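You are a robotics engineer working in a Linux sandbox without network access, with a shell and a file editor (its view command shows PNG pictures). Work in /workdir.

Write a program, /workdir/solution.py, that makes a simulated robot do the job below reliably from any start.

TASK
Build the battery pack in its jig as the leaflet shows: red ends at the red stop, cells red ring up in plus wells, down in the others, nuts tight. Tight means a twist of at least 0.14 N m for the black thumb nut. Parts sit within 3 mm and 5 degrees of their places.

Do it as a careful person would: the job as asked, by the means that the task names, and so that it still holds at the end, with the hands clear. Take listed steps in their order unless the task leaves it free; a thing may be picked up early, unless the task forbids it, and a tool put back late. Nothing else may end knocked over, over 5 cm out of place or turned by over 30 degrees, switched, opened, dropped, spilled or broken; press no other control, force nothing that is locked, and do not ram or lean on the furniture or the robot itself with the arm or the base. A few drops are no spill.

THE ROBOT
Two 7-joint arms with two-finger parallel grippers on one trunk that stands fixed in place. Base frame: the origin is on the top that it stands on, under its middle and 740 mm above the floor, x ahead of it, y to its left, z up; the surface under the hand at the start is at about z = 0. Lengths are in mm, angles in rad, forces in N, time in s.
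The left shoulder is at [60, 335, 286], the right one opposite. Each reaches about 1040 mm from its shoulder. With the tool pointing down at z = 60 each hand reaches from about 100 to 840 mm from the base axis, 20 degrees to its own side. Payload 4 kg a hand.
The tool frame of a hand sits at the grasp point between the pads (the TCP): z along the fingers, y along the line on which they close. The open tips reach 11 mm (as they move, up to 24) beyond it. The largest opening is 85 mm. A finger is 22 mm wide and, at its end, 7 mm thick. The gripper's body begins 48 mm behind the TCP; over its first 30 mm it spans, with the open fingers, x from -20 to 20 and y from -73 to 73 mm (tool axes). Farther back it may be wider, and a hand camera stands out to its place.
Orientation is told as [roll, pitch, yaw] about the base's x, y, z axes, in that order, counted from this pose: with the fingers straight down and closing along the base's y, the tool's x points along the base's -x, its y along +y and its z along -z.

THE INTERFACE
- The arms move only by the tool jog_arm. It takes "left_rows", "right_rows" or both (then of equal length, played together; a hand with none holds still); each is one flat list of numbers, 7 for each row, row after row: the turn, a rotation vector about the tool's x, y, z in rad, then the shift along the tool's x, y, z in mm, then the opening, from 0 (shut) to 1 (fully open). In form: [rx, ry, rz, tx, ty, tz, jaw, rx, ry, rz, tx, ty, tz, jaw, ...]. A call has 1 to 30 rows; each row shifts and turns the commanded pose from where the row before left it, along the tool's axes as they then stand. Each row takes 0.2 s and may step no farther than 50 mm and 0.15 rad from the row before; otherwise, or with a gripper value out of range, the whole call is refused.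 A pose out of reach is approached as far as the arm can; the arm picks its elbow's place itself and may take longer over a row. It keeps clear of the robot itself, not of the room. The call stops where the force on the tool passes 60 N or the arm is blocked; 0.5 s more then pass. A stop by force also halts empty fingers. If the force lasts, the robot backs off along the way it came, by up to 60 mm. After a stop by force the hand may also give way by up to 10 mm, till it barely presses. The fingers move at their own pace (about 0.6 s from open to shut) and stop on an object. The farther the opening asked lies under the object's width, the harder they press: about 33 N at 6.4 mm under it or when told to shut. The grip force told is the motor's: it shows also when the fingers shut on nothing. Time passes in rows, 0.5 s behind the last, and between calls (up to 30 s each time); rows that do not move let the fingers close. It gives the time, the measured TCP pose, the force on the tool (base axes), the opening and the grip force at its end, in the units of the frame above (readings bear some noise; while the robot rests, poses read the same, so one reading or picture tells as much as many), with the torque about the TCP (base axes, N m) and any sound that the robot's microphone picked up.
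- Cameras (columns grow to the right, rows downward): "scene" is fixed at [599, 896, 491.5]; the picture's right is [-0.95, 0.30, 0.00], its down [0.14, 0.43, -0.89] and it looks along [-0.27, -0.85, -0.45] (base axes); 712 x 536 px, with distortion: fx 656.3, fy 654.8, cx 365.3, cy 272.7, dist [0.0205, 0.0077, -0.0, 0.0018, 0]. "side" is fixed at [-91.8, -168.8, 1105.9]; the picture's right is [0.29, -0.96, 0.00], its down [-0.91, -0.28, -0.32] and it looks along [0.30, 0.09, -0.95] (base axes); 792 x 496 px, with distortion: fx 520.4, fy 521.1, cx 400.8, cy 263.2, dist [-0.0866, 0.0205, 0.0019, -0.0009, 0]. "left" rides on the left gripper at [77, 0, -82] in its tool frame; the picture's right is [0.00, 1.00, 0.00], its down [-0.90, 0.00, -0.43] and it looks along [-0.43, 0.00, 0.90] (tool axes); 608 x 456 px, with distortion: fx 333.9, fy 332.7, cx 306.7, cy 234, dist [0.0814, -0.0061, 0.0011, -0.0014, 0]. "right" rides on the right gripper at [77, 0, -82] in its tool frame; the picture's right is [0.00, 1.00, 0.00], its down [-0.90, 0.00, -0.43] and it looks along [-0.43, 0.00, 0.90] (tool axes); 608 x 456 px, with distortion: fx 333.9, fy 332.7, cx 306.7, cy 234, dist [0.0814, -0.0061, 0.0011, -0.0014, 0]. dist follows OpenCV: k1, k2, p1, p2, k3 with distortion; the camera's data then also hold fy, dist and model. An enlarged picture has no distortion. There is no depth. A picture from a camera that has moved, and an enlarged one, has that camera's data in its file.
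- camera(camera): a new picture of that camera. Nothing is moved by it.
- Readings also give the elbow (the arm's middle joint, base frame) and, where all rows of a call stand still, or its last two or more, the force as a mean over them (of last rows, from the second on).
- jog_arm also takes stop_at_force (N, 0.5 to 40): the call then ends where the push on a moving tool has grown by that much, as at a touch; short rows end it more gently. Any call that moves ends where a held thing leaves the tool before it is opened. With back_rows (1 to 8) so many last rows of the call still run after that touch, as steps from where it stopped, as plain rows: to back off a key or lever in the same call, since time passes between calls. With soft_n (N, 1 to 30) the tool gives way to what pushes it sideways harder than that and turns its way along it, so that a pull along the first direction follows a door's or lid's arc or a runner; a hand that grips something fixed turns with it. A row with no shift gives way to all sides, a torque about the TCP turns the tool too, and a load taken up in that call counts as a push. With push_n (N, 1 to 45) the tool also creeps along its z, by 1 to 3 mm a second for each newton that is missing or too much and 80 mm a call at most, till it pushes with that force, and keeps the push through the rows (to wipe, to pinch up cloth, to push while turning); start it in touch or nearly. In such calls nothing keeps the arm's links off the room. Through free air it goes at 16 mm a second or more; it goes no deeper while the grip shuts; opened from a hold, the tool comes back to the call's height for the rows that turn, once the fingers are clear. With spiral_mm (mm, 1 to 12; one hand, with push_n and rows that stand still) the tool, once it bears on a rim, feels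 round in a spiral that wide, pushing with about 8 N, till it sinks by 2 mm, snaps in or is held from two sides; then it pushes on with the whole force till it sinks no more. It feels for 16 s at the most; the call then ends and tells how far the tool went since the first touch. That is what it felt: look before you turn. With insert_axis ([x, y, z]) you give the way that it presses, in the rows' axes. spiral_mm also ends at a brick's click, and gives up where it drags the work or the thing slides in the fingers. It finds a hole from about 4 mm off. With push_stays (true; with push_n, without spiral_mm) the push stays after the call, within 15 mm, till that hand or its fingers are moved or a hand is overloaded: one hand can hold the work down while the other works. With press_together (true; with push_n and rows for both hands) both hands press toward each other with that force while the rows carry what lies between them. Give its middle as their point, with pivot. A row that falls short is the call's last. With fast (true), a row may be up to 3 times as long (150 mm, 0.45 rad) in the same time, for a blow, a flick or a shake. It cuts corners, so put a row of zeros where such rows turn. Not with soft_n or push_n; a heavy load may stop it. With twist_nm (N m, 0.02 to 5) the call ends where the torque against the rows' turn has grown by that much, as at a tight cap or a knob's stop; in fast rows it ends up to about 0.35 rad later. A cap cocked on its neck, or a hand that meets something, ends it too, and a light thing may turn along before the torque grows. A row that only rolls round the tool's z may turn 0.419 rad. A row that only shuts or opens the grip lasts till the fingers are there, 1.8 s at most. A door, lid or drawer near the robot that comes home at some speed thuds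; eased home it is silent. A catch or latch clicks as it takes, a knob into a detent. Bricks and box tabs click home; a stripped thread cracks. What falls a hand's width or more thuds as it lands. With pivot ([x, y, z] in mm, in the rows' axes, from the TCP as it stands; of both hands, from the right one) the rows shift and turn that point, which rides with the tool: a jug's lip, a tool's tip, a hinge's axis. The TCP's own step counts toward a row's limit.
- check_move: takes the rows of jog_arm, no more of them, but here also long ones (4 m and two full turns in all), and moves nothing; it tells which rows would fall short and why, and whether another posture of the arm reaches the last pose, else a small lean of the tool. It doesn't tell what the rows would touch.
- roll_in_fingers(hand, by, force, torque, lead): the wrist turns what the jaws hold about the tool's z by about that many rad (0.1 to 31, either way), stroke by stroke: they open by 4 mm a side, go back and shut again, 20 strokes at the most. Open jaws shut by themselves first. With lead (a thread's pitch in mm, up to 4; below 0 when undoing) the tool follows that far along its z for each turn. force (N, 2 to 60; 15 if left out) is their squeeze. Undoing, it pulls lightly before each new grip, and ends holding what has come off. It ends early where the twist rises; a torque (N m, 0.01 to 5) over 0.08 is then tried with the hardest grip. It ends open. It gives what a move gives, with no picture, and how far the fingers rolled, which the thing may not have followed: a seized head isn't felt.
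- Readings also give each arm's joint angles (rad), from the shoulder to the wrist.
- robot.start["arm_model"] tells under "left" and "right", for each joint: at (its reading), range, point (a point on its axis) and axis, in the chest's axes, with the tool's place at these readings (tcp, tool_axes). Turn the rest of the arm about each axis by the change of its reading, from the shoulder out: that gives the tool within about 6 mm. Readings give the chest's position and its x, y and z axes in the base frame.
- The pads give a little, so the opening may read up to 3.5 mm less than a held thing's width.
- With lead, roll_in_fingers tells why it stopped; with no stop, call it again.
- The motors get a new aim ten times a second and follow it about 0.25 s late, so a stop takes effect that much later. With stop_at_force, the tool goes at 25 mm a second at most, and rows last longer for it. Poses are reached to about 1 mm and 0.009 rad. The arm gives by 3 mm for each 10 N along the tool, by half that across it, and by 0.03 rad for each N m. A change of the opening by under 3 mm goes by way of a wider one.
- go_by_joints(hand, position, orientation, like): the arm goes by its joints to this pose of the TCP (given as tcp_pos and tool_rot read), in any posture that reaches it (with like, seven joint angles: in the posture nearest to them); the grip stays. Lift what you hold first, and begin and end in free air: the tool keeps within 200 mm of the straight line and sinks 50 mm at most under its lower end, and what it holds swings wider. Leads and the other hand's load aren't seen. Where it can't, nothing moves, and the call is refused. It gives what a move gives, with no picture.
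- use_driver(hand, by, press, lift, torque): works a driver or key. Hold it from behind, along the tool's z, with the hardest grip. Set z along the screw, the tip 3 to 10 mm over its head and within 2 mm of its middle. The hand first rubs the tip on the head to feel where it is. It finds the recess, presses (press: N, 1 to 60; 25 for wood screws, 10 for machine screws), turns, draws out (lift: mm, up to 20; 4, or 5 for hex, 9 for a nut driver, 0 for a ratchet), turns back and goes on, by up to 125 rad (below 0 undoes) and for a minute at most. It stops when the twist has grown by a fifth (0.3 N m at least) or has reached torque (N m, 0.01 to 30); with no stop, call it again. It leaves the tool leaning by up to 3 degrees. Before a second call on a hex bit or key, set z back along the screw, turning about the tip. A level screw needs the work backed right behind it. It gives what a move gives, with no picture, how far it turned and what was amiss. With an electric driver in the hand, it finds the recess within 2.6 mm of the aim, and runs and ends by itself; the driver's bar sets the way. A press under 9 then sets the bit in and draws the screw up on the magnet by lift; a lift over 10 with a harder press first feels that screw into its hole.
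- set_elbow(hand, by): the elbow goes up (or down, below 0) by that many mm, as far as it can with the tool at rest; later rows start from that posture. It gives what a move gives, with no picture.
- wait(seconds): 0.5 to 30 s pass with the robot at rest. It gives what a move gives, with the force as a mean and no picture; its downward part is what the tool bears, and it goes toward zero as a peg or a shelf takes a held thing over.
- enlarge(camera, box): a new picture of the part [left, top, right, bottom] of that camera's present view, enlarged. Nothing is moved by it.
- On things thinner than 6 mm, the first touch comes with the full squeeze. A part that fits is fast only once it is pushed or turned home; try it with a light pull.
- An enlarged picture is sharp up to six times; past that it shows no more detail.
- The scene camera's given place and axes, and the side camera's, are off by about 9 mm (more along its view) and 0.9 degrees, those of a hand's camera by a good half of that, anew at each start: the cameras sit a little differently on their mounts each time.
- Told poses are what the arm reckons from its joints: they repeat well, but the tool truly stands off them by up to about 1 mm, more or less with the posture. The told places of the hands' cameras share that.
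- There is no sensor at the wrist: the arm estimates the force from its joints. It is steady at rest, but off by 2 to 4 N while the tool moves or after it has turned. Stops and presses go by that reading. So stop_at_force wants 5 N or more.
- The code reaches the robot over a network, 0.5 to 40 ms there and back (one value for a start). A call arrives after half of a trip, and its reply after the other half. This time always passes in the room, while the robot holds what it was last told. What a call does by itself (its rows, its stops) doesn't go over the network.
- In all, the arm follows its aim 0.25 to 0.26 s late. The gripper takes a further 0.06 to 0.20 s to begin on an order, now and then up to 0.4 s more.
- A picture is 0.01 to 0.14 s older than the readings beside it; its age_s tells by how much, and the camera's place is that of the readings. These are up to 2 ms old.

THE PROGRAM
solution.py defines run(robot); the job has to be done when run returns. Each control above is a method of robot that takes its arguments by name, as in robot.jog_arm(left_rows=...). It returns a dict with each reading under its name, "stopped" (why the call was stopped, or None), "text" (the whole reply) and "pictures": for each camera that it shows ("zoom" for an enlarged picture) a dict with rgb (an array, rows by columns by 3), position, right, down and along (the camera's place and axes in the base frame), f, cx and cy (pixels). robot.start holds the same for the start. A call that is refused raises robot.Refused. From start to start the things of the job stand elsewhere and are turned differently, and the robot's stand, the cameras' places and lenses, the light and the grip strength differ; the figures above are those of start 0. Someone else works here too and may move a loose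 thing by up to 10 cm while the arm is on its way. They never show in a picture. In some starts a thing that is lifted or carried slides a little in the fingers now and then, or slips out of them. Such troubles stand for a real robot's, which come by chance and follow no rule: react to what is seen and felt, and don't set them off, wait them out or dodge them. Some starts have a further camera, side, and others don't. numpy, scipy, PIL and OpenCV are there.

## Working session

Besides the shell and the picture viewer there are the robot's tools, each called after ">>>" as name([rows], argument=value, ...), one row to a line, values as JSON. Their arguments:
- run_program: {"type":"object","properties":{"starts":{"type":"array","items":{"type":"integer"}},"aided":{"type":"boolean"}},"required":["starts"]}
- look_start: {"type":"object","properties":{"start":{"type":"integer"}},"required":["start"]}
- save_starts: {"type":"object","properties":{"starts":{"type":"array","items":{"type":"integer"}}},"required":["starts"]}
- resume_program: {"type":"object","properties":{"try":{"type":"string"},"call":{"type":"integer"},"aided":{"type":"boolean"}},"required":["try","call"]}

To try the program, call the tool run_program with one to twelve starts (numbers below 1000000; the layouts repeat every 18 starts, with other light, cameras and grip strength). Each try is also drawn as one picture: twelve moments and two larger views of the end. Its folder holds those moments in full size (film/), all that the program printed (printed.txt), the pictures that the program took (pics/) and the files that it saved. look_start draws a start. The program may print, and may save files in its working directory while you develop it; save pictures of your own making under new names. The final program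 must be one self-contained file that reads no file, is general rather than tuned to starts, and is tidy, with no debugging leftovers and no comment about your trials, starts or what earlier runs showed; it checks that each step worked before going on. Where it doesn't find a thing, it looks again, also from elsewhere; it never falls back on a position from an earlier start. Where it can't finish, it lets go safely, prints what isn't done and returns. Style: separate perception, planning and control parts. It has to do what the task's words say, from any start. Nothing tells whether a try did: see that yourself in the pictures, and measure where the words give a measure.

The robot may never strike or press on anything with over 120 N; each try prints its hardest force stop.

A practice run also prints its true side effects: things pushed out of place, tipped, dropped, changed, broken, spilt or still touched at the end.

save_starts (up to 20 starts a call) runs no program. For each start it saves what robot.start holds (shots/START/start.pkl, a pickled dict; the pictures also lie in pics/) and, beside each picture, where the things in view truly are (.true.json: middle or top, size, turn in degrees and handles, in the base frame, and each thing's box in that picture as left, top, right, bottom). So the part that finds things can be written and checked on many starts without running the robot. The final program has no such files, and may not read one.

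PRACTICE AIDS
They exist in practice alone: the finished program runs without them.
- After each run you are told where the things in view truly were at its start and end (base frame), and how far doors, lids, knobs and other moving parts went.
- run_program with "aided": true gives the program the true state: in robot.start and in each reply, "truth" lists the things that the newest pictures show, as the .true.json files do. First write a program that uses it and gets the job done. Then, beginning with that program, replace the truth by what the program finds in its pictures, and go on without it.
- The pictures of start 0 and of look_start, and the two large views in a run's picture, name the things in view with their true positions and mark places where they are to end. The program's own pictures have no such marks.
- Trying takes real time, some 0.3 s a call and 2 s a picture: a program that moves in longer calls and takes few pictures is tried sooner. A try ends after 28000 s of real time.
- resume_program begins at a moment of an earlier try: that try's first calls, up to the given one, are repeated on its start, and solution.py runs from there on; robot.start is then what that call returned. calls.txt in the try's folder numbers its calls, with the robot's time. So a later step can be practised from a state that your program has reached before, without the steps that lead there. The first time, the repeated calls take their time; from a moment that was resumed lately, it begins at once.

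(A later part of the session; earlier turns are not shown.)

```bash
cd /workdir && cat src/45_detection.py
```

```text
class Evidence:
    """For each pixel of a view: by how much each colour would explain it better than what is known."""

    def __init__(self, view, world, without=()):
        self.view = view
        self.likeness = view.odds @ LIKENESS
        self.robot = view.silhouette(solid.corners(4.0) for solid in view.robot)
        self.taken = np.zeros_like(self.robot)
        self.expected = np.zeros(view.odds.shape, bool)
        self.expected[..., TABLE] = True
        self.expected[..., GREY:WHITE + 1] = ~view.silhouette([world.table_corners])[..., None]
        for thing in world.standing(without):
            self.explain(thing)

    def explain(self, thing):
        kind, solids = thing.kind, placed(thing.pose, thing.kind.shape.bulk)
        if kind in PLATES:
            self.expected[self.view.silhouette([solids.pop(0).corners(2.0)]), GREY] = True
        covered = self.view.silhouette(solid.corners(12.0 if kind in TALL else 1.5) for solid in solids)
        self.expected[covered] |= kind in TALL or (LIKENESS[:, kind.shape.colours[kind.shape.colours < OTHER]] > 0.25).any(1)
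        holes = [s for s in placed(thing.pose, kind.solids) if s.mark and s.colour in (OTHER, DARK)]
        self.expected[self.view.silhouette(hole.corners(2.0) for hole in holes), DARK] = True
        self.taken |= covered
        self.__dict__.pop("gains", None)

    def gains(self):
        gains = self.likeness - (self.view.odds * self.expected).sum(-1, keepdims=True) - np.float32(0.15)
        gains[self.taken] = np.maximum(gains[self.taken], -0.25)
        gains[self.robot] = 0
        return np.pad(gains, ((1, 1), (1, 1), (0, 0)))

    def blobs(self, kind, world):
        """Unexplained patches of a kind's key colour: their areas, and points on them."""
        mask = (self.gains[1:-1, 1:-1, kind.key] > 0.45).astype(np.uint8)
        count, labels, stats, middles = cv2.connectedComponentsWithStats(
            cv2.morphologyEx(mask, cv2.MORPH_OPEN, np.ones((3, 3))))
        height = min(kind.key_middle[2], 40)
        for index, spot in enumerate(self.view.at_height(middles, height)):
            area = stats[index, cv2.CC_STAT_AREA] / self.view.scale(spot) ** 2
            if index and area > 0.035 * kind.key_area and depth_in(world.table, spot) > -25:
                yield area, np.argwhere(labels == index)[:, ::-1]

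    def merit(self, spot, radius):
        """How openly and how steeply the view shows the table round a spot."""
        pixels = self.view.project(spot + radius * np.array([0 * X, X, Y, -X, -Y]))
        columns, rows = np.round(pixels[self.view.holds(pixels)]).astype(int).T
        return (~self.robot[rows, columns]).sum() / 5 * unit(self.view.eye - spot)[2]

    def sample(self, kind, poses):
        """Where a kind's surface patches fall at each pose, and how much of the picture each covers."""
        view, surface = self.view, kind.surface
        frames = (inv(view.pose) @ poses).astype(np.float32)
        points = frames[:, :3, :3] @ surface.points.T.astype(np.float32) + frames[:, :3, 3:]
        normals = frames[:, :3, :3] @ surface.normals.T.astype(np.float32)
        depths = np.maximum(points[:, 2], 30)
        shares = np.maximum(-(points * normals).sum(1), 0) * surface.areas.astype(np.float32) / depths ** 3
        columns, rows = (np.clip(points[:, k] / depths * view.focal[k] + view.centre[k] + 1.5, 0, view.size[k] + 1)
                         .astype(np.int32) for k in (0, 1))
        return rows, columns, shares

    def score(self, kind, poses, near):
        """The area, at the distance of near, that a kind explains at each pose."""
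        rows, columns, shares = self.sample(kind, poses)
        depth = self.view.focal[0] / self.view.scale(near)
        return (self.gains[rows, columns, kind.surface.colours] * shares).sum(1) * depth ** 2

    def match(self, kind, where):
        """Which shares of a kind at a pose lie open to view, and show their own colour there."""
        rows, columns, shares = (found[0] for found in self.sample(kind, where[None]))
        shares = shares / max(shares.sum(), 1e-12)
        agree = self.gains[rows, columns, kind.surface.colours] > 0.15
        return shares @ (agree | np.pad(~self.taken & ~self.robot, 1)[rows, columns]), shares @ agree


def trial_poses(kind, up, view, pixels, levels, random):
    """Poses with that side up in which a kind's key colour falls on a patch of pixels."""
    keys = kind.surface.points[kind.surface.colours == kind.key]
    count = 24 if kind.round and abs(up[2]) else 144 if kind.size < 100 else 288
    blend = (np.arange(count) % 4 / 3)[:, None]
    batches = []
    for level in levels:
        rest = shift(0, 0, level) @ kind.resting(up)
        poses = np.tile(rest, (count, 1, 1))
        poses[:, :3] = spins(2, np.arange(count) * 2 * PI / count) @ rest[:3]
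        anchors, targets = keys[random.integers(len(keys), size=count)], pixels[random.integers(len(pixels), size=count)]
        anchors = kind.key_middle + blend * (anchors - kind.key_middle)
        targets = pixels.mean(0) + blend * (targets - pixels.mean(0))
        anchors = np.einsum("nij,nj->ni", poses[:, :3, :3], anchors) + poses[:, :3, 3]
        poses[:, :2, 3] += (view.at_height(targets, anchors[:, 2:]) - anchors)[:, :2]
        batches.append(poses)
    return np.vstack(batches)


def climb(kind, start, score, random, rounds, reach):
    """Improves a pose by trying many small changes of it; returns its score and the pose."""
    upright = kind not in PARTS
    arms = carry(start, kind.skin) - carry(start, kind.middle)
    for stride in reach * 0.72 ** np.arange(rounds):
        axes = start[:3, :3]
        levers = np.sqrt((np.cross(arms[:, None], axes.T) ** 2).sum(2).mean(0))
        steps = random.normal(size=(40, 6)) * stride * (random.random((40, 6)) < 0.6)
        steps[:, 3:] = np.clip(steps[:, 3:] / np.maximum(levers, 25), -0.3, 0.3) @ axes.T
        steps *= (1, 1, 0, 0, 0, 1) if upright else (1, 1, 0.6, 0.6, 0.6, 1)
        steps[0] = 0
        middle = carry(start, kind.middle)

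        def changed(by):
            poses = np.tile(start, (len(by), 1, 1))
            poses[:, :3, 3] -= middle
            poses[:, :3] = Rotation.from_rotvec(by[:, 3:]).as_matrix() @ poses[:, :3]
            poses[:, :3, 3] += middle + by[:, :3]
            return poses

        order = np.argsort(-score(changed(steps)))
        finalists = changed(np.array([steps[order[:count]].mean(0) for count in (1, 3, 8)]))
        scores = score(finalists)
        start = finalists[scores.argmax()]
    return scores.max(), start


def search(kind, batches, levels, evidence, random):
    """For each batch of trial poses that shows promise, the pose near them that explains the views best."""
    near = (batches[0] @ np.r_[kind.middle, 1])[:, :3].mean(0)
    ups = np.array([twin[:3, :3] @ up for up in kind.ups for twin in kind.twins])
    hull = kind.skin[::3].T

    def score(poses):
        lean = 1 - (poses[:, 2, :3] @ ups.T).max(1)
        afloat = np.abs((poses[:, 2, :3] @ hull).min(1) + poses[:, 2, 3] - np.c_[levels]).min(0)
        found = sum(e.score(kind, poses, near) for e in evidence) / len(evidence)
        return found / kind.face - (0.5 if kind.size > 100 else 1.5) * lean - 0.02 * np.maximum(afloat - 2, 0)

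    reach, found = 4 + kind.size / 25, []
    scores = [score(trials) for trials in batches]
    for trials, values in zip(batches, scores):
        if values.max() < max(map(np.max, scores)) - 0.35 and trials is not batches[0]:
            continue
        starts = []
        for index in np.argsort(-values)[:60]:
            if len(starts) < 4 and not any(kind.alike(trials[index], start, 25 + kind.size / 8, 0.5) for start in starts):
                starts.append(trials[index])
        climbed = sorted((climb(kind, start, score, random, 5, reach) for start in starts), key=lambda c: -c[0])
        rivals = [c for c in climbed[1:] if c[0] > climbed[0][0] - 0.2
                  and not kind.alike(c[1], climbed[0][1], 10 + kind.size / 20, 0.6) and kind is not NUT]
        found += [climb(kind, start, score, random, 8, reach / 2) for value, start in climbed[:1] + rivals[:1]
                  if value > -0.1]
    return [(value, where) for value, where in found
            if value > max(f[0] for f in found) - (0.5 if kind is NUT else 0.25)]


def bore_contrast(nut, view):
    """By how much a nut's bore is darker than all of the face round it, as a log ratio."""
    def ring(radius):
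        return np.array([radius * ray_of(k * PI / 5) for k in range(10)])

    middles = np.vstack([np.zeros(3), ring(0.8), ring(1.6)]) + 11 * Z
    points = middles[:, None] + np.vstack([np.zeros(3), ring(5.8)])
    pixels = view.project(carry(nut.pose, points)).astype(np.float32)
    logs = np.log(cv2.remap(view.blurred(0.7), pixels, None, cv2.INTER_CUBIC).clip(0).mean(2) + 3)
    return max(0.0, (logs[:, 1:].min(1) - logs[:, 0] - 0.5 * np.ptp(logs[:, 1:], axis=1)).max())


def refit(thing, views, world, span):
    """Fits a thing's edges to views, lying flat if what is under it allows that; returns the fit's support."""
    kind, others = thing.kind, world.solids([thing])
    for view in views:
        view.blockers = Shape(view.robot + others)

    def fitted(start, spread):
        guess, cameras = Guess(kind.shape, start, spread), [view.pose for view in views]
        fit([guess], views, span)
        for view, camera in zip(views, cameras):
            view.pose = camera
        return guess

    flat = (6, 6, 0.3, 0.002, 0.002, 0.1)
    best = fitted(thing.pose, (6, 6, 5, 0.12, 0.12, 0.1) if kind in PARTS else flat)
    resting = world.laid_flat(thing, best.pose) if kind in PARTS else None
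    if resting is not None:
        level = fitted(resting, flat)
        best = level if level.support > best.support - 0.1 else best
    thing.pose = kind.unspun(best.pose)
    return best.support


def shows(thing, evidence, least=0.55):
    """Whether enough of a thing lies open to view, and mostly in its own colours."""
    open_share, agreeing = np.sum([e.match(thing.kind, thing.pose) for e in evidence], axis=0)
    return open_share > 0.45 and agreeing > least * open_share


def appraise(thing, score, evidence, world):
    """Fits a thing to the evidence, and tells how much speaks for it there."""
    views = [e.view for e in evidence]
    worth = min(score, 0.8) + 1.5 * refit(thing, views, world, 4.0) - 0.1 * (thing.pose[2, 2] < 0.7)
    if thing.kind is NUT:
        bore = min(1.0, 3 * max(bore_contrast(thing, view) for view in views))
        worth += bore - 0.65 if thing.pose[2, 2] > 0.7 else -0.35
    DEBUG.append((thing.kind.name, thing.middle.round(), round(math.degrees(math.acos(min(1,thing.pose[2,2])))), 'sc', round(score, 2), len(views), round(worth, 2)))
    return worth


def candidates(kind, view, pixels, evidence, world, random):
    """Things of a kind that may lie on a patch of pixels, each with its worth."""
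    levels = world.levels(view, pixels.mean(0)) + [18] * (kind is BOARD) if kind in PARTS else [0]
    batches = [trial_poses(kind, up, view, pixels, levels, random) for up in kind.ups]
    for score, where in search(kind, batches, levels, evidence, random):
        thing = Thing(kind, where)
        if score > 0.1 and shows(thing, evidence) and (kind not in PARTS or not world.buried(thing)):
            yield appraise(thing, score, evidence, world), thing


def detect(world, views, kinds, eager=False):
    """Adds to the world the missing things of these kinds that the views show."""
    random = np.random.default_rng(len(world.things))
    evidence = [Evidence(view, world) for view in views] if world.missing(kinds) else []
    for kind in world.missing(kinds):
        least = (1.35 if kind in PARTS else 0.7) - 0.25 * eager
        known = None
        while known != len(world.things) and world.missing([kind]):
            known, found = len(world.things), []
            tried = [spot for phantom, spot in world.phantoms if phantom is kind]
            blobs = sorted(((abs(math.log(area / (0.3 * kind.key_area))), pixels, e) for e in evidence
                            for area, pixels in e.blobs(kind, world)), key=lambda blob: blob[0])
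            budget = len(tried) + (36 if kind is NUT else 12)
            for _, pixels, seen_in in blobs:
                spot = seen_in.view.at_height(pixels.mean(0), min(kind.key_middle[2], 40))
                if len(tried) < budget and all(norm((spot - old)[:2]) > 8 + kind.size / 12 for old in tried):
                    tried.append(spot)
                    best = sorted(evidence, key=lambda e: -e.merit(spot, kind.size / 2))[:3]
                    best = [e for e in best if e is seen_in or e.merit(spot, kind.size / 2) > 0.25] or [seen_in]
                    found += [(*c, best) for c in candidates(kind, seen_in.view, pixels, best, world, random)]
            for worth, thing, best in sorted(found, key=lambda f: -f[0]):
                if (worth > least and world.missing([kind]) and shows(thing, best, 0.3)
                        and (kind not in PARTS or not world.buried(thing))):
                    world.things.append(thing)
                    DEBUG.append(('  ACCEPT', kind.name, thing.middle.round(), round(worth, 2)))
                    for e in evidence:
                        e.explain(thing)


def presence(thing, view, world, without=()):
    """Which share of a thing lies open to a view, and how much of that shows in its colours, give or take 3 mm."""
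    surface = thing.kind.surface
    points = carry(thing.pose, surface.points)
    rays = unit(points - view.eye)
    shares = np.maximum(-(rays * (surface.normals @ thing.pose[:3, :3].T)).sum(1), 0) * surface.areas
    shares /= shares.sum()
    hidden = Shape(view.robot + world.solids([thing, *without])).cast(view.eye, rays, 2.0)[0]
    shares *= (hidden > np.linalg.norm(points - view.eye, axis=1) - 4) & (rays @ view.pose[:3, 2] > 0.3)
    shares *= view.holds(view.project(points), 8)
    best = 0.0
    for dx, dy in itertools.product((0, -3, 3), repeat=2):
        columns, rows = np.round(np.clip(view.project(points + (dx, dy, 0)), 0, view.size - 1)).astype(int).T
        best = max(best, shares @ ((view.odds[rows, columns] * LIKENESS.T[surface.colours]).sum(1) > 0.35))
    return shares.sum(), best / max(shares.sum(), 1e-9)


def review(world, view, focus=None):
    """Forgets the loose parts that a view shows to be gone, and fits those near the focus anew."""
    for thing in world.loose():
        open_share, agreeing = presence(thing, view, world)
        steep = unit(view.eye - thing.middle)[2] > 0.6
        DEBUG.append(('present', thing.kind.name, thing.middle.round(), round(open_share, 2), round(agreeing, 2))) if open_share > .4 and agreeing < .8 else 0
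        if open_share > 0.4 and agreeing < 0.45 and steep:
            world.things.remove(thing)
            world.lost_at = thing.middle
        elif open_share > 0.6 and focus is not None and np.linalg.norm(thing.skin - focus, axis=1).min() < 110:
            before = thing.pose
            if refit(thing, [view], world, 5.0) < 0.55:
                thing.pose = before


def confirm(thing, view, world):
    """Looks hard at a thing that is to be picked: corrects its pose, or forgets it. Tells whether it is there."""
    kind, evidence = thing.kind, [Evidence(view, world, [thing])]
    world.things.remove(thing)
    keys = carry(thing.pose, kind.surface.points[kind.surface.colours == kind.key])
    rivals = list(candidates(kind, view, view.project(keys), evidence, world, np.random.default_rng(0)))
    score = evidence[0].score(kind, thing.pose[None], thing.middle)[0] / kind.face
    worth, best = max(rivals + [(appraise(thing, score, evidence, world) + 0.1, thing)], key=lambda rival: rival[0])
    if worth < 1.3:
        world.phantoms.append((kind, thing.middle))
        return False
    thing.pose = best.pose
    world.things.append(thing)
    return True


def held_guess(kind, where, tool):
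    return Guess(kind.shape, where, (4, 0.6, 4, 0.01, 0.08, 0.01), tool)


def slid_poses(kind, where, tool, view, world):
    """Poses that a held part may have slid to, judging by its colours."""
    slides = np.array([tool @ shift(x, 0, z) @ turn(Y, angle) @ inv(tool) @ where for x, z, angle in itertools.product(
        np.arange(-15, 16, 3), np.arange(-6, 19, 3), np.linspace(-0.9, 0.9, 13) * (1 if kind.size < 100 else 0.6))])
    evidence = Evidence(view, world)
    found = []
    for index in np.argsort(-evidence.score(kind, slides, carry(where, kind.middle)))[:100]:
        if len(found) < 3 and not any(kind.alike(slides[index], other, 4, 0.15) for other in found):
            found.append(slides[index])
    return found


def locate_held(part, tool, view, world):
    """The fit of a held part in a view of the holding hand's own camera."""
    view.wobble, view.blockers = (0.05, 0.0002), Shape(view.robot)

    def fitted(start):
        guess = held_guess(part.kind, start, tool)
        fit([guess], [view], 4.0)
        agreeing = presence(Thing(part.kind, guess.pose), view, world)[1]
        DEBUG.append(('held', part.kind.name, (between(np.eye(4), inv(tool) @ guess.pose @ inv(part.pose) @ tool) * [1,1,1,1e3,1e3,1e3]).round(1), round(guess.support, 2), round(agreeing, 2)))
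        return guess.support + agreeing, guess

    worth, best = fitted(part.pose)
    if worth < 1.62:
        worth, best = max([(worth + 0.08, best)] + [fitted(start) for start in
                                                    slid_poses(part.kind, part.pose, tool, view, world)],
                          key=lambda found: found[0])
    return best


def locate_on_base(part, slot, views, world, span):
    """Fits a part's guess together with the base of its slot; returns the base's fit."""
    things, shape = world.base(slot)
    for view in views:
        view.blockers = Shape(view.robot + world.solids(things + [slot.thing]))
    base = Guess(shape, things[0].pose, (1.5, 1.5, 0.6, 0.002, 0.002, 0.01))
    fit([part, base], views, span)
    return base
DEBUG = []
```

```bash
cd /workdir && sed -n 1,300p src/50_planning.py
```

```text
# =============================================================================
# Planning: postures, clearance, routes, viewpoints and ways to handle a part
# =============================================================================

CLUTTER_TOP = 125.0          # no part reaches this high, wherever it may have been moved to
MAX_LEAN = 0.86              # of the tool from the vertical, near the table
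NEAR = 55.0                  # the last stretch to a part, along which the hand only sinks


def lean_of(tools):
    return np.arccos(np.clip(-tools[..., 2, 2], -1, 1))


def above(tools, heights):
    """Poses over tool poses, such that the way down passes between the pads."""
    result = tools.copy()
    result[..., :3, 3] += unit(Z - tools[..., 2, 1:2] * tools[..., :3, 1]) * np.asarray(heights)[..., None]
    return result


class Chain:
    """An arm's kinematics. At zero readings it points up, its joints turning about z and y by turns."""
    SWIVELS = np.array([0.0, 0.35, -0.35, 0.75, -0.75, 1.15, -1.15])

    def __init__(self, model, chest):
        self.low, self.high = np.array(model["range"], float).T
        points, axes = carry(chest, model["point"]), unit(model["axis"]) @ chest[:3, :3].T
        tool = chest @ pose(Rotation.from_matrix(np.transpose(model["tool_axes"])).as_matrix(), model["tcp"])
        for j in reversed(range(7)):
            back = shift(points[j]) @ turn(axes[j], -model["at"][j]) @ shift(-points[j])
            points[j + 1:], axes[j + 1:] = carry(back, points[j + 1:]), axes[j + 1:] @ back[:3, :3].T
            tool = back @ tool
        self.signs = np.sign(axes.sum(1))
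        self.points, self.tool = np.vstack([points, tool[:3, 3]]), tool[:3, :3]
        self.shoulder = np.r_[points[0, :2], points[1, 2]]

    def forward(self, joints):
        """Elbows, wrists and tool poses for joint angles (last axis)."""
        angles = np.asarray(joints) * self.signs
        rotation, places = np.eye(3), [self.points[0]]
        for j, link in enumerate(np.diff(self.points, axis=0)):
            rotation = rotation @ spins(2 - j % 2, angles[..., j])
            places.append(places[-1] + rotation @ link)
        tools = np.zeros(angles.shape[:-1] + (4, 4))
        tools[..., :3, :3], tools[..., :3, 3], tools[..., 3, 3] = rotation @ self.tool, places[7], 1
        return places[3], places[5], tools

    def solve(self, tools):
        """Joint angles of several postures for each tool pose, and how strained each is (inf: impossible)."""
        upper, fore = np.diff(self.points[[1, 3, 5], 2])
        out, back = self.points[2, 1] - self.points[0, 1], self.points[5, 1] - self.points[2, 1]
        wrists = tools[:, :3, 3] - tools[:, :3, 2] * (self.points[7, 2] - self.points[5, 2]) - self.shoulder
        level, rise = np.hypot(wrists[:, :1], wrists[:, 1:2]), wrists[:, 2:]
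        swivel = np.broadcast_to(self.SWIVELS, (len(tools), len(self.SWIVELS)))
        aside = 0.0
        for _ in range(3):
            squares = level ** 2 + rise ** 2 - upper ** 2 - fore ** 2 - back ** 2 - out ** 2 - 2 * out * aside
            elbow = np.arccos(np.clip(squares / (2 * upper * fore) + 0 * swivel, -1, 1))
            aside = fore * np.sin(elbow) * np.sin(swivel) + back * np.cos(swivel)
        ahead = fore * np.sin(elbow) * np.cos(swivel) - back * np.sin(swivel)
        skew = np.arcsin(np.clip((aside + out) / level, -1, 1))
        first = wrap(np.arctan2(wrists[:, 1:2], wrists[:, :1]) - skew)
        second = np.arctan2(level * np.cos(skew), rise) - np.arctan2(ahead, upper + fore * np.cos(elbow))
        forearm = spins(2, first) @ spins(1, second) @ spins(2, swivel) @ spins(1, elbow)
        rest = np.swapaxes(forearm, -1, -2) @ tools[:, None, :3, :3] @ self.tool.T
        joints = self.signs * np.stack([first, second, swivel, elbow, np.arctan2(rest[..., 1, 2], rest[..., 0, 2]),
                                        np.arccos(np.clip(rest[..., 2, 2], -1, 1)),
                                        np.arctan2(rest[..., 2, 1], -rest[..., 2, 0])], -1)
        joints = np.concatenate([joints, wrap(joints * [1, 1, 1, 1, 1, -1, 1] + [0, 0, 0, 0, PI, 0, PI])], 1)
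        slack = np.minimum(joints - self.low, self.high - joints) - [0.2, 0.1, 0.2, 0.04, 0.2, 0.05, 0.2]
        slack[..., 3] = np.minimum(slack[..., 3], joints[..., 3] - 0.25)
        strain = (np.abs(joints) @ [0.1, 0, 0.7, 0, 0.25, 0, 0.03] + 2 * np.maximum(0.3 - slack, 0).sum(-1)
                  + 4 * np.maximum(0.4 - np.abs(joints[..., 5]), 0))
        possible = (slack > 0).all(-1) & np.tile(np.abs(skew) < 1.2, 2)
        return joints, np.where(possible, strain, np.inf)

    def solids(self, joints, opening):
        elbow, wrist, tool = self.forward(joints)
        links = [(self.shoulder, elbow, 55), (elbow, wrist, 50), (wrist, carry(tool, -195 * Z), 46)]
        return placed(tool, hand_solids(opening)) + [rod(a - 40 * unit(b - a), b + 5 * unit(b - a), radius, WHITE)
                                                     for a, b, radius in links]

    def column(self):
        x, y, z = self.shoulder
        return [peg(x, y, (0, z + 50), 48, WHITE), box((x - 64, x), (y - 24, y + 24), (0, 110), WHITE)]


@dataclass
class Reach:
    """How an arm comes to a tool pose: by joints to a hover, then along straight lines by way of near."""
    arm: "Arm"
    tool: np.ndarray
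    near: np.ndarray
    hover: np.ndarray
    postures: np.ndarray             # from the tool pose up to the hover
    opening: float
    cost: float = 0.0


@dataclass
class Pick:
    thing: "Thing"
    twin: np.ndarray
    grip: Grip
    reach: Reach
    posture: int


@dataclass
class Handover:
    """Where the giver holds a part out, and how the taker comes to its grip."""
    give: Reach
    take: Reach
    grip: Grip


class Planner:
    def __init__(self, world, arms):
        self.world, self.arms = world, arms
        self.whim, self.random = 0.0, np.random.default_rng(0)

    def cheapest(self, costs, attempt, patience):
        """Tries the candidates in order of their least cost, and returns the best result.
        After setbacks a whim shuffles the order, so that another way is tried."""
        costs = costs + self.whim * self.random.random(len(costs))
        best = None
        for index in np.argsort(costs)[:patience]:
            if not costs[index] < (best[0] - 0.15 if best else np.inf):
                break
            found = attempt(index)
            if found and (not best or costs[index] + found[0] < best[0]):
                best = costs[index] + found[0], found[1]

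    def other(self, arm):
        return next(a for a in self.arms if a is not arm)

    def fixtures(self):
        return CAMERA_MAST + [solid for arm in self.arms for solid in arm.chain.column()]

    def scenery(self, without=(), extra=()):
        return Shape([s for s in self.world.solids(without) if not s.mark] + self.fixtures() + list(extra))

    # ---- clearance ----

    def clearance(self, arm, joints, opening, scenery, load=None, floor=0.0):
        """For each posture, the room to spare around the arm, its hand and the points of its load."""
        probes, wants = hand_probes(round(opening))
        if load is not None:
            probes, wants = np.vstack([probes, load]), np.r_[wants, np.zeros(len(load))]
        wants = np.r_[wants, np.full(17, 62.0)]
        result = []
        for elbow, wrist, tool in zip(*arm.chain.forward(np.reshape(joints, (-1, 7)))):
            hand = carry(tool, probes)
            limbs = np.vstack([np.linspace(arm.chain.shoulder, elbow, 10)[4:], np.linspace(elbow, wrist, 8)[1:],
                               np.linspace(wrist, carry(tool, -190 * Z), 5)[1:]])
            points = np.vstack([hand, limbs])
            gaps = np.r_[scenery.distance(hand, 45.0), scenery.distance(limbs, 100.0)]
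            gaps = np.minimum(gaps, np.minimum(points[:, 2] - floor, self.world.inside(points)))
            result.append((gaps - wants).min())
        return np.array(result)

    def postures(self, arm, tools, hovers):
        """The cost of each posture for going from hovers to tool poses; hovers that lie too far out are drawn in."""
        (low, low_strain), (high, high_strain) = arm.chain.solve(tools), arm.chain.solve(hovers)
        hovers = hovers.copy()
        for _ in range(3):
            far = np.isfinite(low_strain).any(1) & np.isinf(low_strain + high_strain).all(1)
            if far.any():
                hovers[far, :3, 3] += 40 * unit((arm.chain.shoulder - hovers[far, :3, 3]) * [1, 1, 0])
                high[far], high_strain[far] = arm.chain.solve(hovers[far])
        costs = (low_strain + high_strain) / 2 + 0.06 * np.abs(high - arm.joints).sum(-1)
        return hovers, low, np.where(np.abs(high - low).max(-1) < 1.1, costs, np.inf)

    def reach(self, arm, tool, near, hover, posture, opening):
        """The way through these poses in one of the arm's postures, or None where it can't be followed."""
        poses = [moved(tool, between(tool, near) * share) for share in (0.02, 0.17, 0.4, 0.7)]
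        poses += [moved(near, between(near, hover) * share) for share in (0, 0.33, 0.67, 1)]
        joints, strain = arm.chain.solve(np.array(poses))
        return Reach(arm, tool, near, hover, joints[:, posture], opening) if strain[:, posture].max() < np.inf else None

    def room(self, reach, scenery):
        """The room along a reach, or None where the hand would bump."""
        if self.clearance(reach.arm, reach.postures[0], reach.opening, scenery)[0] < 0.1:
            return None
        rooms = self.clearance(reach.arm, reach.postures[1:], reach.opening, scenery)
        return rooms.min() if rooms.min() > 1.0 and rooms[-1] > 6 else None

    def lifts(self, reach, kind, grip, scenery):
        """Whether a held part has room on the upper part of a reach."""
        points = np.vstack([carry(tool @ inv(grip.pose), kind.skin)
                            for tool in reach.arm.chain.forward(reach.postures[5:])[2]])
        return scenery.distance(points).min() > 1.0

    def crowds(self, arm, postures):
        """Whether the other arm stands too near to these postures."""
        return self.clearance(arm, postures, FULL_OPENING, Shape(self.other(arm).solids()), arm.load(), -99.0).min() < 35

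    # ---- routes ----

    def home(self, arm):
        """A folded posture, high and as far to the arm's own side as the room allows."""
        side = np.sign(arm.chain.shoulder[1])
        bearings = side * np.radians(np.arange(80, -41, -10))
        tools = np.array([shift(arm.chain.shoulder * [1, 1, 0] + 330 * ray_of(b) + 400 * Z)
                          @ turn(Z, b + PI) @ pose(DOWN) for b in bearings])
        joints = arm.chain.solve(tools)[0][:, 0]
        rooms = self.clearance(arm, joints, FULL_OPENING, self.scenery())
        return joints[np.argmax(np.minimum(rooms, 25))]

    def route(self, arm, goal, thorough=False):
        """Postures to pass on the way to goal, or None."""
        scenery = self.scenery(extra=self.other(arm).solids() + self.other(arm).cargo())
        start, load, floor = arm.joints, arm.load(), self.world.floor
        ends = [min(8.0, room - 1.5) for room in self.clearance(arm, [start, goal], arm.opening, scenery, load, floor)]

        def clear(a, b):
            places = arm.chain.forward(np.linspace(a, b, 8))[2]
            travel = sum(norm(between(p, q) * np.repeat((1, 150), 3)) for p, q in itertools.pairwise(places))
            shares = np.linspace(0, 1, int(travel / 30) + 3)
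            for share in shares[np.argsort(np.abs(shares - 0.5))]:
                wanted = min([8.0] + [room for end, room in zip((start, goal), ends) for tip, gone in ((a, share), (b, 1 - share))
                                      if tip is end and gone * travel < 120 - 6 * min(room, 0)])
                if self.clearance(arm, a + share * (b - a), arm.opening, scenery, load, floor)[0] < wanted:
                    return False
            return True

        def raised(joints, height):
            tool = arm.chain.forward(joints)[2]
            inward = unit((arm.chain.shoulder - tool[:3, 3]) * [1, 1, 0])
            for pull in (0, 60, 140):
                options, strain = arm.chain.solve((shift(height * Z + pull * inward) @ tool)[None])
                change = np.where(np.isfinite(strain[0]), np.abs(options[0] - joints).max(1), np.inf)
                if change.min() < 1.3:
                    return options[0, change.argmin()]
            return joints

        middles = [[], [(start + goal) / 2]] + [[np.r_[share * start[0] + (1 - share) * goal[0], arm.home[1:6],
                                                       (start[6] + goal[6]) / 2]] for share in (0.5, 1, 0)]
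        for middle, height in itertools.product(middles, (0, 50, 130, 240)):
            vias = [raised(via, height) for via in middle if height or len(middle) == 1]
            for ways in ([vias], [vias, [raised(start, height)] + vias + [raised(goal, height)]])[height > 0]:
                if all(clear(a, b) for a, b in itertools.pairwise([start] + ways + [goal])):
                    return ways + [goal]
        return self.explore(arm, goal, clear) if thorough else None

    def explore(self, arm, goal, clear):
        """A route through random postures, grown from both of its ends."""
        trees = [[(arm.joints, [arm.joints])], [(goal, [goal])]]
        for attempt in range(500):
            growing, waiting = trees[attempt % 2], trees[1 - attempt % 2]
            blend = self.random.dirichlet((1, 1, 1)) @ [arm.joints, goal, np.r_[goal[0], arm.home[1:]]]
            aim = np.clip(blend + self.random.normal(size=7) * [0.6, 0.35, 0.3, 0.5, 0.5, 0.5, 0.4],
                          arm.chain.low + 0.25, arm.chain.high - 0.25)
            node, path = min(growing, key=lambda entry: norm(entry[0] - aim))
            step = node + (aim - node) * min(1.0, 0.8 / norm(aim - node))
            if step[3] > 0.3 and clear(node, step):
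                growing.append((step, path + [step]))
                node, rest = min(waiting, key=lambda entry: norm(entry[0] - step))
                if clear(step, node):
                    ways = (path + [step] + rest[::-1])[::1 - 2 * (attempt % 2)]
                    for k in reversed(range(1, len(ways) - 1)):
                        if clear(ways[k - 1], ways[k + 1]):
                            del ways[k]
                    return ways[1:]
        return None

    # ---- looking ----

    def lookout(self, spots, least):
        """An arm and its joint angles for a picture from high up of at least so many spots, or None."""
        options = []
        for arm in self.arms:
            side = np.sign(arm.chain.shoulder[1])
            tools = []
            for bearing, radius, yaw, pitch in itertools.product(
                    side * np.radians(np.arange(-90, 136, 15)), (280, 410, 540), (PI, PI / 2, -PI / 2), (0, 0.45, 0.85)):
                rotation = (turn(Z, bearing + yaw) @ turn(Y, pitch))[:3, :3] @ DOWN
                eye = arm.chain.shoulder * [1, 1, 0] + radius * ray_of(bearing) + 470 * Z
                tools.append(pose(rotation, eye - rotation @ CAMERA[:3, 3]))
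            joints, strain = arm.chain.solve(np.array(tools))
            effort = 0.1 * strain + 0.05 * np.abs(joints - arm.joints).sum(-1)
            options += [(arm, tool, angles[cost.argmin()], cost.min())
                        for tool, angles, cost in zip(tools, joints, effort) if cost.min() < np.inf]
        counts = np.array([in_sight(tool @ CAMERA, spots).sum() for _, tool, _, _ in options])
        sceneries = {arm: self.scenery(extra=self.other(arm).parked()) for arm in self.arms}
        screens = [s for t in self.world.things if t.kind in TALL for s in placed(t.pose, t.kind.solids)]

        def attempt(index):
            arm, tool, joints, _ = options[index]
            if self.clearance(arm, joints, FULL_OPENING, sceneries[arm], None, 285.0)[0] < 12:
                return None
            screen = Shape(screens + self.fixtures() + arm.chain.solids(joints, FULL_OPENING)
                           + self.other(arm).solids())
            count = in_sight(tool @ CAMERA, spots, screen).sum()
            return count >= least and (math.log(counts[index] / count), (arm, joints))

        costs = np.array([option[3] for option in options]) - np.log(np.maximum(counts, 1))
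        return self.cheapest(np.where(counts >= least, costs, np.inf), attempt, 400)
```

```bash
cd /workdir && sed -n 300,560p src/50_planning.py; cat src/60_control.py
```

```text
    def viewpoint(self, arms, targets, ranges, slant=0.3, unlike=(), extra=(), without=(), need=0.7):
        """An arm and its joint angles for a good look at targets: from about slant off the
        vertical, and from another side than the lines of sight in unlike."""
        focus = targets.mean(0)
        sight = unit(Z - 0.33 * X)
        tools, costs = [], []
        for yaw, pitch, (rank, distance) in itertools.product(
                np.arange(12) * PI / 6, (0.3, 0, -0.3, -0.6, -0.85, 0.65, 0.95, 1.25), enumerate(ranges)):
            rotation = (turn(Z, yaw) @ turn(Y, pitch))[:3, :3] @ DOWN
            way = rotation @ sight
            tools.append(pose(rotation, focus - way * distance - rotation @ CAMERA[:3, 3]))
            costs.append(0.5 * rank + 2 * abs(math.acos(-way[2]) - slant)
                         + sum(5 * max(0, 0.75 - math.acos(min(1, way @ old))) for old in unlike))
        tools = np.array(tools)
        solved = [arm.chain.solve(tools) for arm in arms]
        totals = np.array([np.array(costs)[:, None] + 0.5 * strain + 0.12 * np.abs(joints - arm.joints).sum(-1)
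                           for arm, (joints, strain) in zip(arms, solved)])
        sceneries = [self.scenery(extra=list(extra) or self.other(arm).parked()) for arm in arms]
        screen = self.scenery(without, extra)

        def attempt(index):
            a, t = divmod(index, len(tools))
            arm, joints = arms[a], solved[a][0][t, totals[a, t].argmin()]
            eye = carry(tools[t], CAMERA[:3, 3])
            seen = (screen.cast(eye, unit(targets - eye))[0] > np.linalg.norm(targets - eye, axis=1) - 8).mean()
            if seen < need or self.clearance(arm, joints, FULL_OPENING, sceneries[a], None, self.world.floor) < 10:
                return None
            ways = self.route(arm, joints) if extra else [joints]
            return ways and (2 * (1 - seen) + 0.2 * (len(ways) - 1), (arm, joints))

        return self.cheapest(totals.min(2).ravel(), attempt, 250)

    # ---- handling ----

    def put(self, arm, grip, slot, without=()):
        """How an arm with that grip brings a part upright to its slot, or None."""
        kind, seat = slot.kind, self.world.seat(slot)
        tools = seat @ np.array(kind.twins) @ grip.pose
        if lean_of(tools[0]) > (0.12 if kind is NUT else 0.62):
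            return None
        rise = CLUTTER_TOP + 20 - carry(seat, kind.skin)[:, 2].min()
        hovers, low, costs = self.postures(arm, tools, shift(0, 0, max(rise, slot.entry + 30)) @ tools)
        costs += 1.5 * np.abs(tools[:, :3, 1] @ seat[:3, 0])[:, None]
        if kind is NUT:
            costs += 0.4 * np.abs(low[..., 6])
        scenery = self.scenery(without, self.other(arm).parked())

        def attempt(t):
            reach = self.reach(arm, tools[t], shift(0, 0, slot.entry + 22) @ tools[t], hovers[t], costs[t].argmin(),
                               grip.width + 8)
            room = reach and self.room(reach, scenery)
            twinned = Grip(kind.twins[t] @ grip.pose, grip.width)
            return room and self.lifts(reach, kind, twinned, scenery) and (0.05 * max(0, 8 - room), reach)

        return self.cheapest(costs.min(1), attempt, 12)

    def handover(self, giver, grip, slot, without=()):
        """How the other arm takes a part over in a grip that suits its slot, or None."""
        kind, seat, taker = slot.kind, self.world.seat(slot), self.other(giver)
        giving = Shape(placed(grip.pose, hand_solids(grip.width + 14)))
        options = []
        for wanted in (g for g in kind.grips if lean_of(seat @ g.pose) < 0.01):
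            probes, wants = hand_probes(round(wanted.width + 20))
            for twin in kind.twins[::3] if kind.round else kind.twins:
                taking = twin @ wanted.pose
                if all((giving.distance(carry(taking @ shift(-back * Z), probes)) - wants).min() > 3
                       for back in (0, 20, 45)):
                    options.append((wanted.cost + abs(taking[:3, 1] @ grip.pose[:3, 1]), taking, wanted))
        options.sort(key=lambda option: option[0])
        options = [o for o in options[:4] if self.put(taker, Grip(o[1], o[2].width), slot, without)]
        if not options:
            return None

        toward = np.sign(giver.chain.shoulder[1]) * PI / 2
        turns = [turn(Z, toward + swerve) @ turn(Y, PI / 2 + dip) @ turn(Z, roll) for swerve, dip, roll in
                 itertools.product((0, -0.5, 0.5), (0, 0.5, 0.9, 1.3), np.arange(8) * PI / 4)]
        places = [np.array(p, float) for p in itertools.product((260, 340, 420, 500), (0, -110, 110), (215, 280, 350))]
        places = sorted(places, key=lambda p: p[2] / 150 + abs(p[1]) / 300
                        + 0.02 * max(0, 130 - norm((p - seat[:3, 3])[:2])))
        scenery = self.scenery(without)
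        for place in places:
            takes = np.array([shift(place) @ t for t in turns for _ in options])
            gives = takes @ np.array([inv(taking) @ grip.pose for _ in turns for _, taking, _ in options])
            hovers, _, costs = self.postures(taker, takes, takes @ shift(-70 * Z))
            aways, _, strain = self.postures(giver, gives, gives @ shift(-70 * Z))
            totals = costs.min(1) + strain.min(1) + np.tile([o[0] for o in options], len(turns))

            def attempt(t):
                _, taking, wanted = options[t % len(options)]
                take = self.reach(taker, takes[t], takes[t] @ shift(-40 * Z), hovers[t], costs[t].argmin(),
                                  wanted.width + 20)
                give = self.reach(giver, gives[t], gives[t] @ shift(-40 * Z), aways[t], strain[t].argmin(),
                                  grip.width + 16)
                if not (take and give):
                    return None
                limbs = giver.chain.solids(give.postures[0], grip.width)[-3:]
                return all(self.clearance(reach.arm, reach.postures[::7], FULL_OPENING, shape, None, CLUTTER_TOP).min() > 15
                           for reach, shape in ((give, scenery), (take, scenery), (take, Shape(limbs)))
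                           ) and (0, Handover(give, take, Grip(taking, wanted.width)))

            found = self.cheapest(np.where(totals < 5, totals, np.inf), attempt, 15)
            if found:
                return found
        return None

    def best_rest(self, kind, grip):
        """The most nearly upright rest that a part in that grip can be set down in: its rank, which
        side is up, and by how much the part must lean so that the tool does not."""
        ups = [Z] + [twin[:3, :3] @ up for up in kind.ups[1:] for twin in kind.twins]
        for up in sorted(ups, key=lambda u: (-round(u[2]), u @ grip.pose[:3, 2])):
            excess = math.acos(np.clip(-up @ grip.pose[:3, 2], -1, 1)) - MAX_LEAN
            if excess < (0.3 if kind in (LINK, NUT) else 0):
                return 1 - round(up[2]), up, max(excess, 0)
        return 3, None, None

    def set_down(self, arm, kind, grip, without=()):
        """How an arm puts a part on a free spot of the table, where both arms can reach it if may be."""
        _, up, excess = self.best_rest(kind, grip)
        if up is None:
            return None
        lying = kind.resting(up)
        along = (lying @ grip.pose)[:3, 2]
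        lying = turn(unit(np.cross(along, -Z)), excess) @ lying
        bodies = np.vstack([carry(lying, kind.skin), carry(lying @ grip.pose, hand_probes(round(grip.width))[0])])
        lying = shift(0, 0, 0.3 - bodies[:, 2].min()) @ lying

        scenery = self.scenery(without, self.other(arm).parked())
        spots, jig = self.world.table_points(70.0), self.world.of(JIG)[0].middle
        spots = spots[(self.world.inside(spots) > 150) & (np.linalg.norm(spots - jig, axis=1) < 600)]
        half = kind.size / 2 - 15 if kind.size > 100 else 0
        yaws = np.arange(12) * PI / 6
        rooms = np.array([np.min([scenery.distance(spots + step * half * ray_of(yaw) + 5 * Z, 90.0) + wanted
                                  for step, wanted in ((-1, 22), (-0.5, 12), (0, 0), (0.5, 12), (1, 22))], 0)
                          for yaw in yaws[:6]] * 2).T
        spans = np.array([np.linalg.norm((spots - a.chain.shoulder)[:, :2], axis=1) for a in self.arms])
        awkward = np.minimum(np.maximum(np.abs(spans - 480) - 160, 0) / 30, 2).sum(0)
        costs = (awkward + np.linalg.norm(spots - jig, axis=1) / 500)[:, None] + np.maximum(70 - rooms, 0) / 10
        costs[(rooms < 36) | (np.abs(spans - 480).min(0) > 200)[:, None]] = np.inf
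        chosen = [np.unravel_index(i, costs.shape) for i in np.argsort(costs, None)[:1500]]
        tools = np.array([shift(spots[s]) @ turn(Z, yaws[y]) @ lying @ grip.pose for s, y in chosen])
        hovers, _, strain = self.postures(arm, tools, shift(0, 0, CLUTTER_TOP + 15) @ tools)

        def attempt(t):
            reach = self.reach(arm, tools[t], shift(0, 0, NEAR) @ tools[t], hovers[t], strain[t].argmin(), grip.width + 14)
            return (reach and self.clearance(arm, reach.postures, reach.opening, scenery, None, -4.0).min() > 2
                    and self.lifts(reach, kind, grip, scenery) and (0, reach))

        return self.cheapest(np.array([costs[c] for c in chosen]) + strain.min(1), attempt, 60)

    def grasp(self, arm, thing, grip, tool, hover, posture, sceneries=None):
        """How an arm reaches a grip on a thing, with the widest opening that has room, or None."""
        with_it, without_it = sceneries or (self.scenery(), self.scenery([thing]))
        reach = self.reach(arm, tool, above(tool, NEAR), hover, posture, grip.width)
        if not reach or self.clearance(arm, reach.postures[0], grip.width, without_it)[0] < 0.1:
            return None
        for extra, spare in ((0.0, 22), (0.5, 14), (1.2, 9)):
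            reach.opening = grip.width + spare
            if room := self.room(reach, with_it):
                reach.cost = extra + 0.3 * max(0, min(6, spare / 2 - 1) - room)
                return reach if self.lifts(reach, thing.kind, Grip(inv(thing.pose) @ tool, 0), without_it) else None
        return None

    def pick(self, thing, price, leads_on):
        """The best way to pick a thing up. Price tells a grip's extra cost (None: of no use),
        and leads_on whether an arm can do what comes next with that grip."""
        kind = thing.kind
        prices = {grip: price(grip) for grip in kind.grips}
        pairs = [(twin, grip) for twin in kind.twins for grip in kind.grips if prices[grip] is not None]
        tools = thing.pose @ np.array([twin @ grip.pose for twin, grip in pairs]).reshape(-1, 4, 4)
        tips = np.array([[x, y * (g.width / 2 + 12), tip_reach(g.width), 1] for _, g in pairs
                         for x in (-11, 11) for y in (-1, 1)]).reshape(-1, 4, 4)
        lowest = np.einsum("nj,nkj->nk", tools[:, 2], tips).min(1)
        keep = np.nonzero((lean_of(tools) < MAX_LEAN + 0.05) & (lowest > -1) & (np.abs(tools[:, 2, 1]) < 0.6))[0]
        if not len(keep):
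            return None
        tools, pairs = tools[keep], [pairs[i] for i in keep]
        heights = CLUTTER_TOP + 15 - np.clip(thing.skin[:, 2].min(), 0, lowest[keep])
        solved = [self.postures(arm, tools, above(tools, np.maximum(heights, NEAR + 30))) for arm in self.arms]
        plain = np.array([grip.cost + prices[grip] for _, grip in pairs]) + 2 * np.abs(tools[:, 2, 1])
        totals = np.array([costs.min(1) + plain for _, _, costs in solved])
        sceneries = [(self.scenery(extra=self.other(arm).parked()), self.scenery([thing])) for arm in self.arms]
        verdicts = {}

        def attempt(index):
            a, t = divmod(index, len(tools))
            arm, (hovers, _, costs), (twin, grip) = self.arms[a], solved[a], pairs[t]
            if not verdicts.get((a, grip), True):
                return None
            reach = self.grasp(arm, thing, grip, tools[t], hovers[t], costs[t].argmin(), sceneries[a])
            if reach and (a, grip) not in verdicts:
                verdicts[a, grip] = bool(leads_on(arm, grip))
            if reach and verdicts[a, grip]:
                extra, reach.cost = reach.cost, reach.cost + totals[a, t]
                return extra, Pick(thing, twin, grip, reach, costs[t].argmin())
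            return None

        return self.cheapest(totals.ravel(), attempt, 250)

    # ---- choosing ----

    def pick_to_put(self, thing, slot):
        def price(grip):
            lean = lean_of(self.world.seat(slot) @ grip.pose)
            return 3 * lean if lean < 0.62 else None

        return self.pick(thing, price, lambda arm, grip: self.put(arm, grip, slot, [thing]))

    def pick_to_hand_over(self, thing, slot):
        return self.pick(thing, lambda grip: 0, lambda arm, grip: self.handover(arm, grip, slot, [thing]))

    def pick_to_set_down(self, thing, _slot=None):
        def price(grip):
            rank, up, excess = self.best_rest(thing.kind, grip)
            return None if up is None else 4 * rank + 3 * excess

        return self.pick(thing, price, lambda arm, grip: self.set_down(arm, thing.kind, grip, [thing]))

    def supply(self, things, slot):
        """The best pick toward filling a slot: straight to it, by way of the other hand, or by way of the table."""
        ways = [self.pick_to_put] + [self.pick_to_hand_over] * (slot.kind not in (LINK, NUT)) + [self.pick_to_set_down]
        for way in ways:
            picks = [pick for thing in things if (pick := way(thing, slot))]
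            if picks:
                return min(picks, key=lambda pick: pick.reach.cost)
        return None

    def in_the_way(self, slot):
        """Loose parts that lie where the pack is built, or that it would shut in."""
        pack = Thing(Kind("pack", [PACK], OTHER), self.world.of(JIG)[0].pose)
        gaps = {thing: pack.kind.shape.distance(carry(inv(pack.pose), thing.skin), 120.0).min()
                for thing in self.world.loose()}
        found = [thing for thing, gap in gaps.items() if gap < 25]
        if slot.kind is CASE and not found:
            near = [t for t, gap in gaps.items() if gap < 100 and t.kind is not CASE]
            self.world.things.append(pack)
            found = [t for t in near if not self.pick(t, lambda grip: 0 if grip.cost < 1.3 else None, lambda *_: True)]
            self.world.things.remove(pack)
        return sorted(found, key=lambda thing: (thing.kind is slot.kind, -thing.middle[2]))

    def neighbours(self, things):
        """Loose parts that may keep a hand from things, the nearest first."""
        gaps = {other: min(other.kind.shape.distance(carry(inv(other.pose), t.skin), 100.0).min() for t in things
                           if t is not other) for other in self.world.loose() if [other] != things}
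        return sorted((other for other, gap in gaps.items() if gap < 90), key=gaps.get)
# =============================================================================
# Control: the arms and their cameras
# =============================================================================

class Setback(Exception):
    """A step did not work out, and may be tried again after a new look."""


class Slipped(Setback):
    """What a hand held has left it."""


class Arm:
    def __init__(self, robot, side):
        self.robot, self.side = robot, side
        start = robot.start
        chest = pose(np.transpose(start["chest axes"]), start["chest position"])
        self.chain = Chain(start["arm_model"][side], chest)
        self.tones, self.mount = [], np.eye(4)
        self.held, self.grip, self.moves = None, None, 0
        self.read(start)
        self.jaw, self.home, self.settled = min(1.0, self.opening / FULL_OPENING), self.joints, True

    def read(self, reply):
        def value(name):
            return np.array(reply[f"{self.side}_{name}"], float)

        self.pose = pose(Rotation.from_euler("xyz", value("tool_rot")).as_matrix() @ DOWN, value("tcp_pos"))
        self.joints, self.force, self.opening = value("joint angles"), value("force"), float(value("gripper_width"))
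        self.stopped = reply.get("stopped")
        self.short = any("out of reach" in key for key in reply)
        self.reply = reply

    def after(self, reply):
        self.read(reply)
        self.moves, self.settled = self.moves + 1, False
        if self.held and not self.fits(self.grip):
            raise Slipped(f"the {self.held.kind.name} slipped from the {self.side} hand")
        return reply

    def load(self):
        """Points on the held thing, in the tool frame."""
        return carry(inv(self.grip.pose), self.held.kind.skin) if self.held else None

    def solids(self):
        return placed(self.pose, hand_solids(self.opening)) + self.chain.solids(self.joints, 0)[-3:]

    def cargo(self):
        return placed(self.part_pose, self.held.kind.solids) if self.held else []

    def ground(self):
        """Points over which the room is surely free: under the arm, and round its shoulder."""
        elbow, wrist, tool = self.chain.forward(self.joints)
        rings = ((self.chain.shoulder, 125), (self.chain.shoulder * [1, 0, 1] - 200 * X, 100), (elbow, 70),
                 (wrist, 90), (tool[:3, 3], 125))
        return np.array([middle + radius * ray_of(k * PI / 6) for middle, radius in rings for k in range(12)])

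    def parked(self):
        return self.chain.solids(self.home, FULL_OPENING)

    def fits(self, grip):
        """Whether the shut fingers stand as far apart as that grip wants."""
        return -6.0 < self.opening - grip.width < 3.5

    @property
    def at_home(self):
        return np.abs(self.joints - self.home).max() < 0.1

    @property
    def part_pose(self):
        return self.pose @ inv(self.grip.pose)

    # ---- moving ----

    def rows(self, rows, **options):
        flat = [float(number) for row in rows for number in (*row, self.jaw)]
        return self.after(self.robot.jog_arm(**{f"{self.side}_rows": flat}, **options))

    def jog(self, goal, step=35.0, **options):
        """Goes straight to a pose; tells whether it got there without a stop."""
        change = between(self.pose, goal)
        count = max(1, math.ceil(max(norm(change[:3]) / step, norm(change[3:]) / 0.12)))
        hops = [inv(a) @ b for a, b in itertools.pairwise(moved(self.pose, change * k / count) for k in range(count + 1))]
        for first in range(0, count, 30):
            self.rows([np.r_[vector_of(hop), hop[:3, 3]] for hop in hops[first:first + 30]], **options)
            if self.stopped or self.short:
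                return False
        return True

    def move(self, goal, step=35.0, **options):
        if not self.jog(goal, step, **options):
            raise Setback(f"the {self.side} arm " + (f"was {self.stopped}" if self.stopped else "fell short"))

    def set_opening(self, opening):
        jaw = float(np.clip(opening / FULL_OPENING, 0, 1))
        if abs(jaw - self.jaw) > 0.005:
            self.jaw = jaw
            self.rows([np.zeros(6)])

    def swing_to(self, joints, depth=0):
        """Goes to a posture along the straight line in joint angles, in hops that keep close to their chords."""
        tools = self.chain.forward(np.linspace(self.joints, joints, 9))[2]
        places = tools[:, :3, 3]
        bulge = np.linalg.norm(places - np.linspace(places[0], places[-1], 9), axis=1).max()
        sag = min(places[0, 2], places[-1, 2]) - places[:, 2].min()
        if (bulge < 150 and sag < 35) or depth > 2:
            try:
                self.after(self.robot.go_by_joints(
                    hand=self.side, position=places[-1].tolist(), like=np.asarray(joints).tolist(),
                    orientation=Rotation.from_matrix(tools[-1, :3, :3] @ DOWN).as_euler("xyz").tolist()))
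                return not self.stopped
            except self.robot.Refused:
                if depth > 2:
                    return all(self.jog(tool) for tool in tools[2::2])
        return self.swing_to((self.joints + joints) / 2, depth + 1) and self.swing_to(joints, depth + 1)

    def feel_down(self, radius):
        """Feels round for the way down."""
        self.rows([np.zeros(6)] * 2, push_n=10, spiral_mm=radius, insert_axis=(-self.pose[2, :3]).tolist())

    def roll(self, by, torque):
        """Turns a nut in the fingers; tells how far, and whether the twist rose to the torque."""
        reply = self.after(self.robot.roll_in_fingers(hand=self.side, by=by, force=15, torque=torque,
                                                      lead=math.copysign(THREAD_PITCH, by)))
        self.jaw = self.opening / FULL_OPENING
        return abs(float(reply.get("fingers rolled", 0))), "torque" in (self.stopped or "")

    def settle(self):
        if not self.settled:
            self.after(self.robot.wait(seconds=0.5))
            self.settled = True

    # ---- looking ----

    def picture(self, box=None):
        """A view of the whole field of the hand's camera, or of a part of it."""
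        self.settle()
        edges = [int(edge) for edge in ((0, 0, *CAMERA_SIZE) if box is None else box)]
        shot = self.robot.enlarge(camera=self.side, box=edges)["pictures"]["zoom"]
        if box is None and len(self.tones) < 9 and (tone := table_tone(shot["rgb"])) is not None:
            self.tones.append(tone)
        view = View(shot, np.median(self.tones or [TABLE_RGB], axis=0), self.mount, (self.side, self.moves))
        self.pose = view.told @ inv(CAMERA)
        return view

    def close_up(self, points, rim=8.0):
        """An enlarged view around points, or None where they are out of sight."""
        local = carry(inv(self.pose @ CAMERA @ self.mount), points)
        depths = np.maximum(local[:, 2:], 30)
        pixels = local[:, :2] / depths * CAMERA_FOCAL + CAMERA_SIZE / 2
        low = np.maximum((pixels - rim * CAMERA_FOCAL / depths).min(0) - 6, 0)
        high = np.minimum((pixels + rim * CAMERA_FOCAL / depths).max(0) + 6, CAMERA_SIZE)
        if (high - low).min() < 20:
            return None
        half = CAMERA_SIZE / 2 * max(0.17, ((high - low) / CAMERA_SIZE).max())
        middle = np.clip((low + high) / 2, half, CAMERA_SIZE - half)
        return self.picture(np.r_[middle - half, middle + half])
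```

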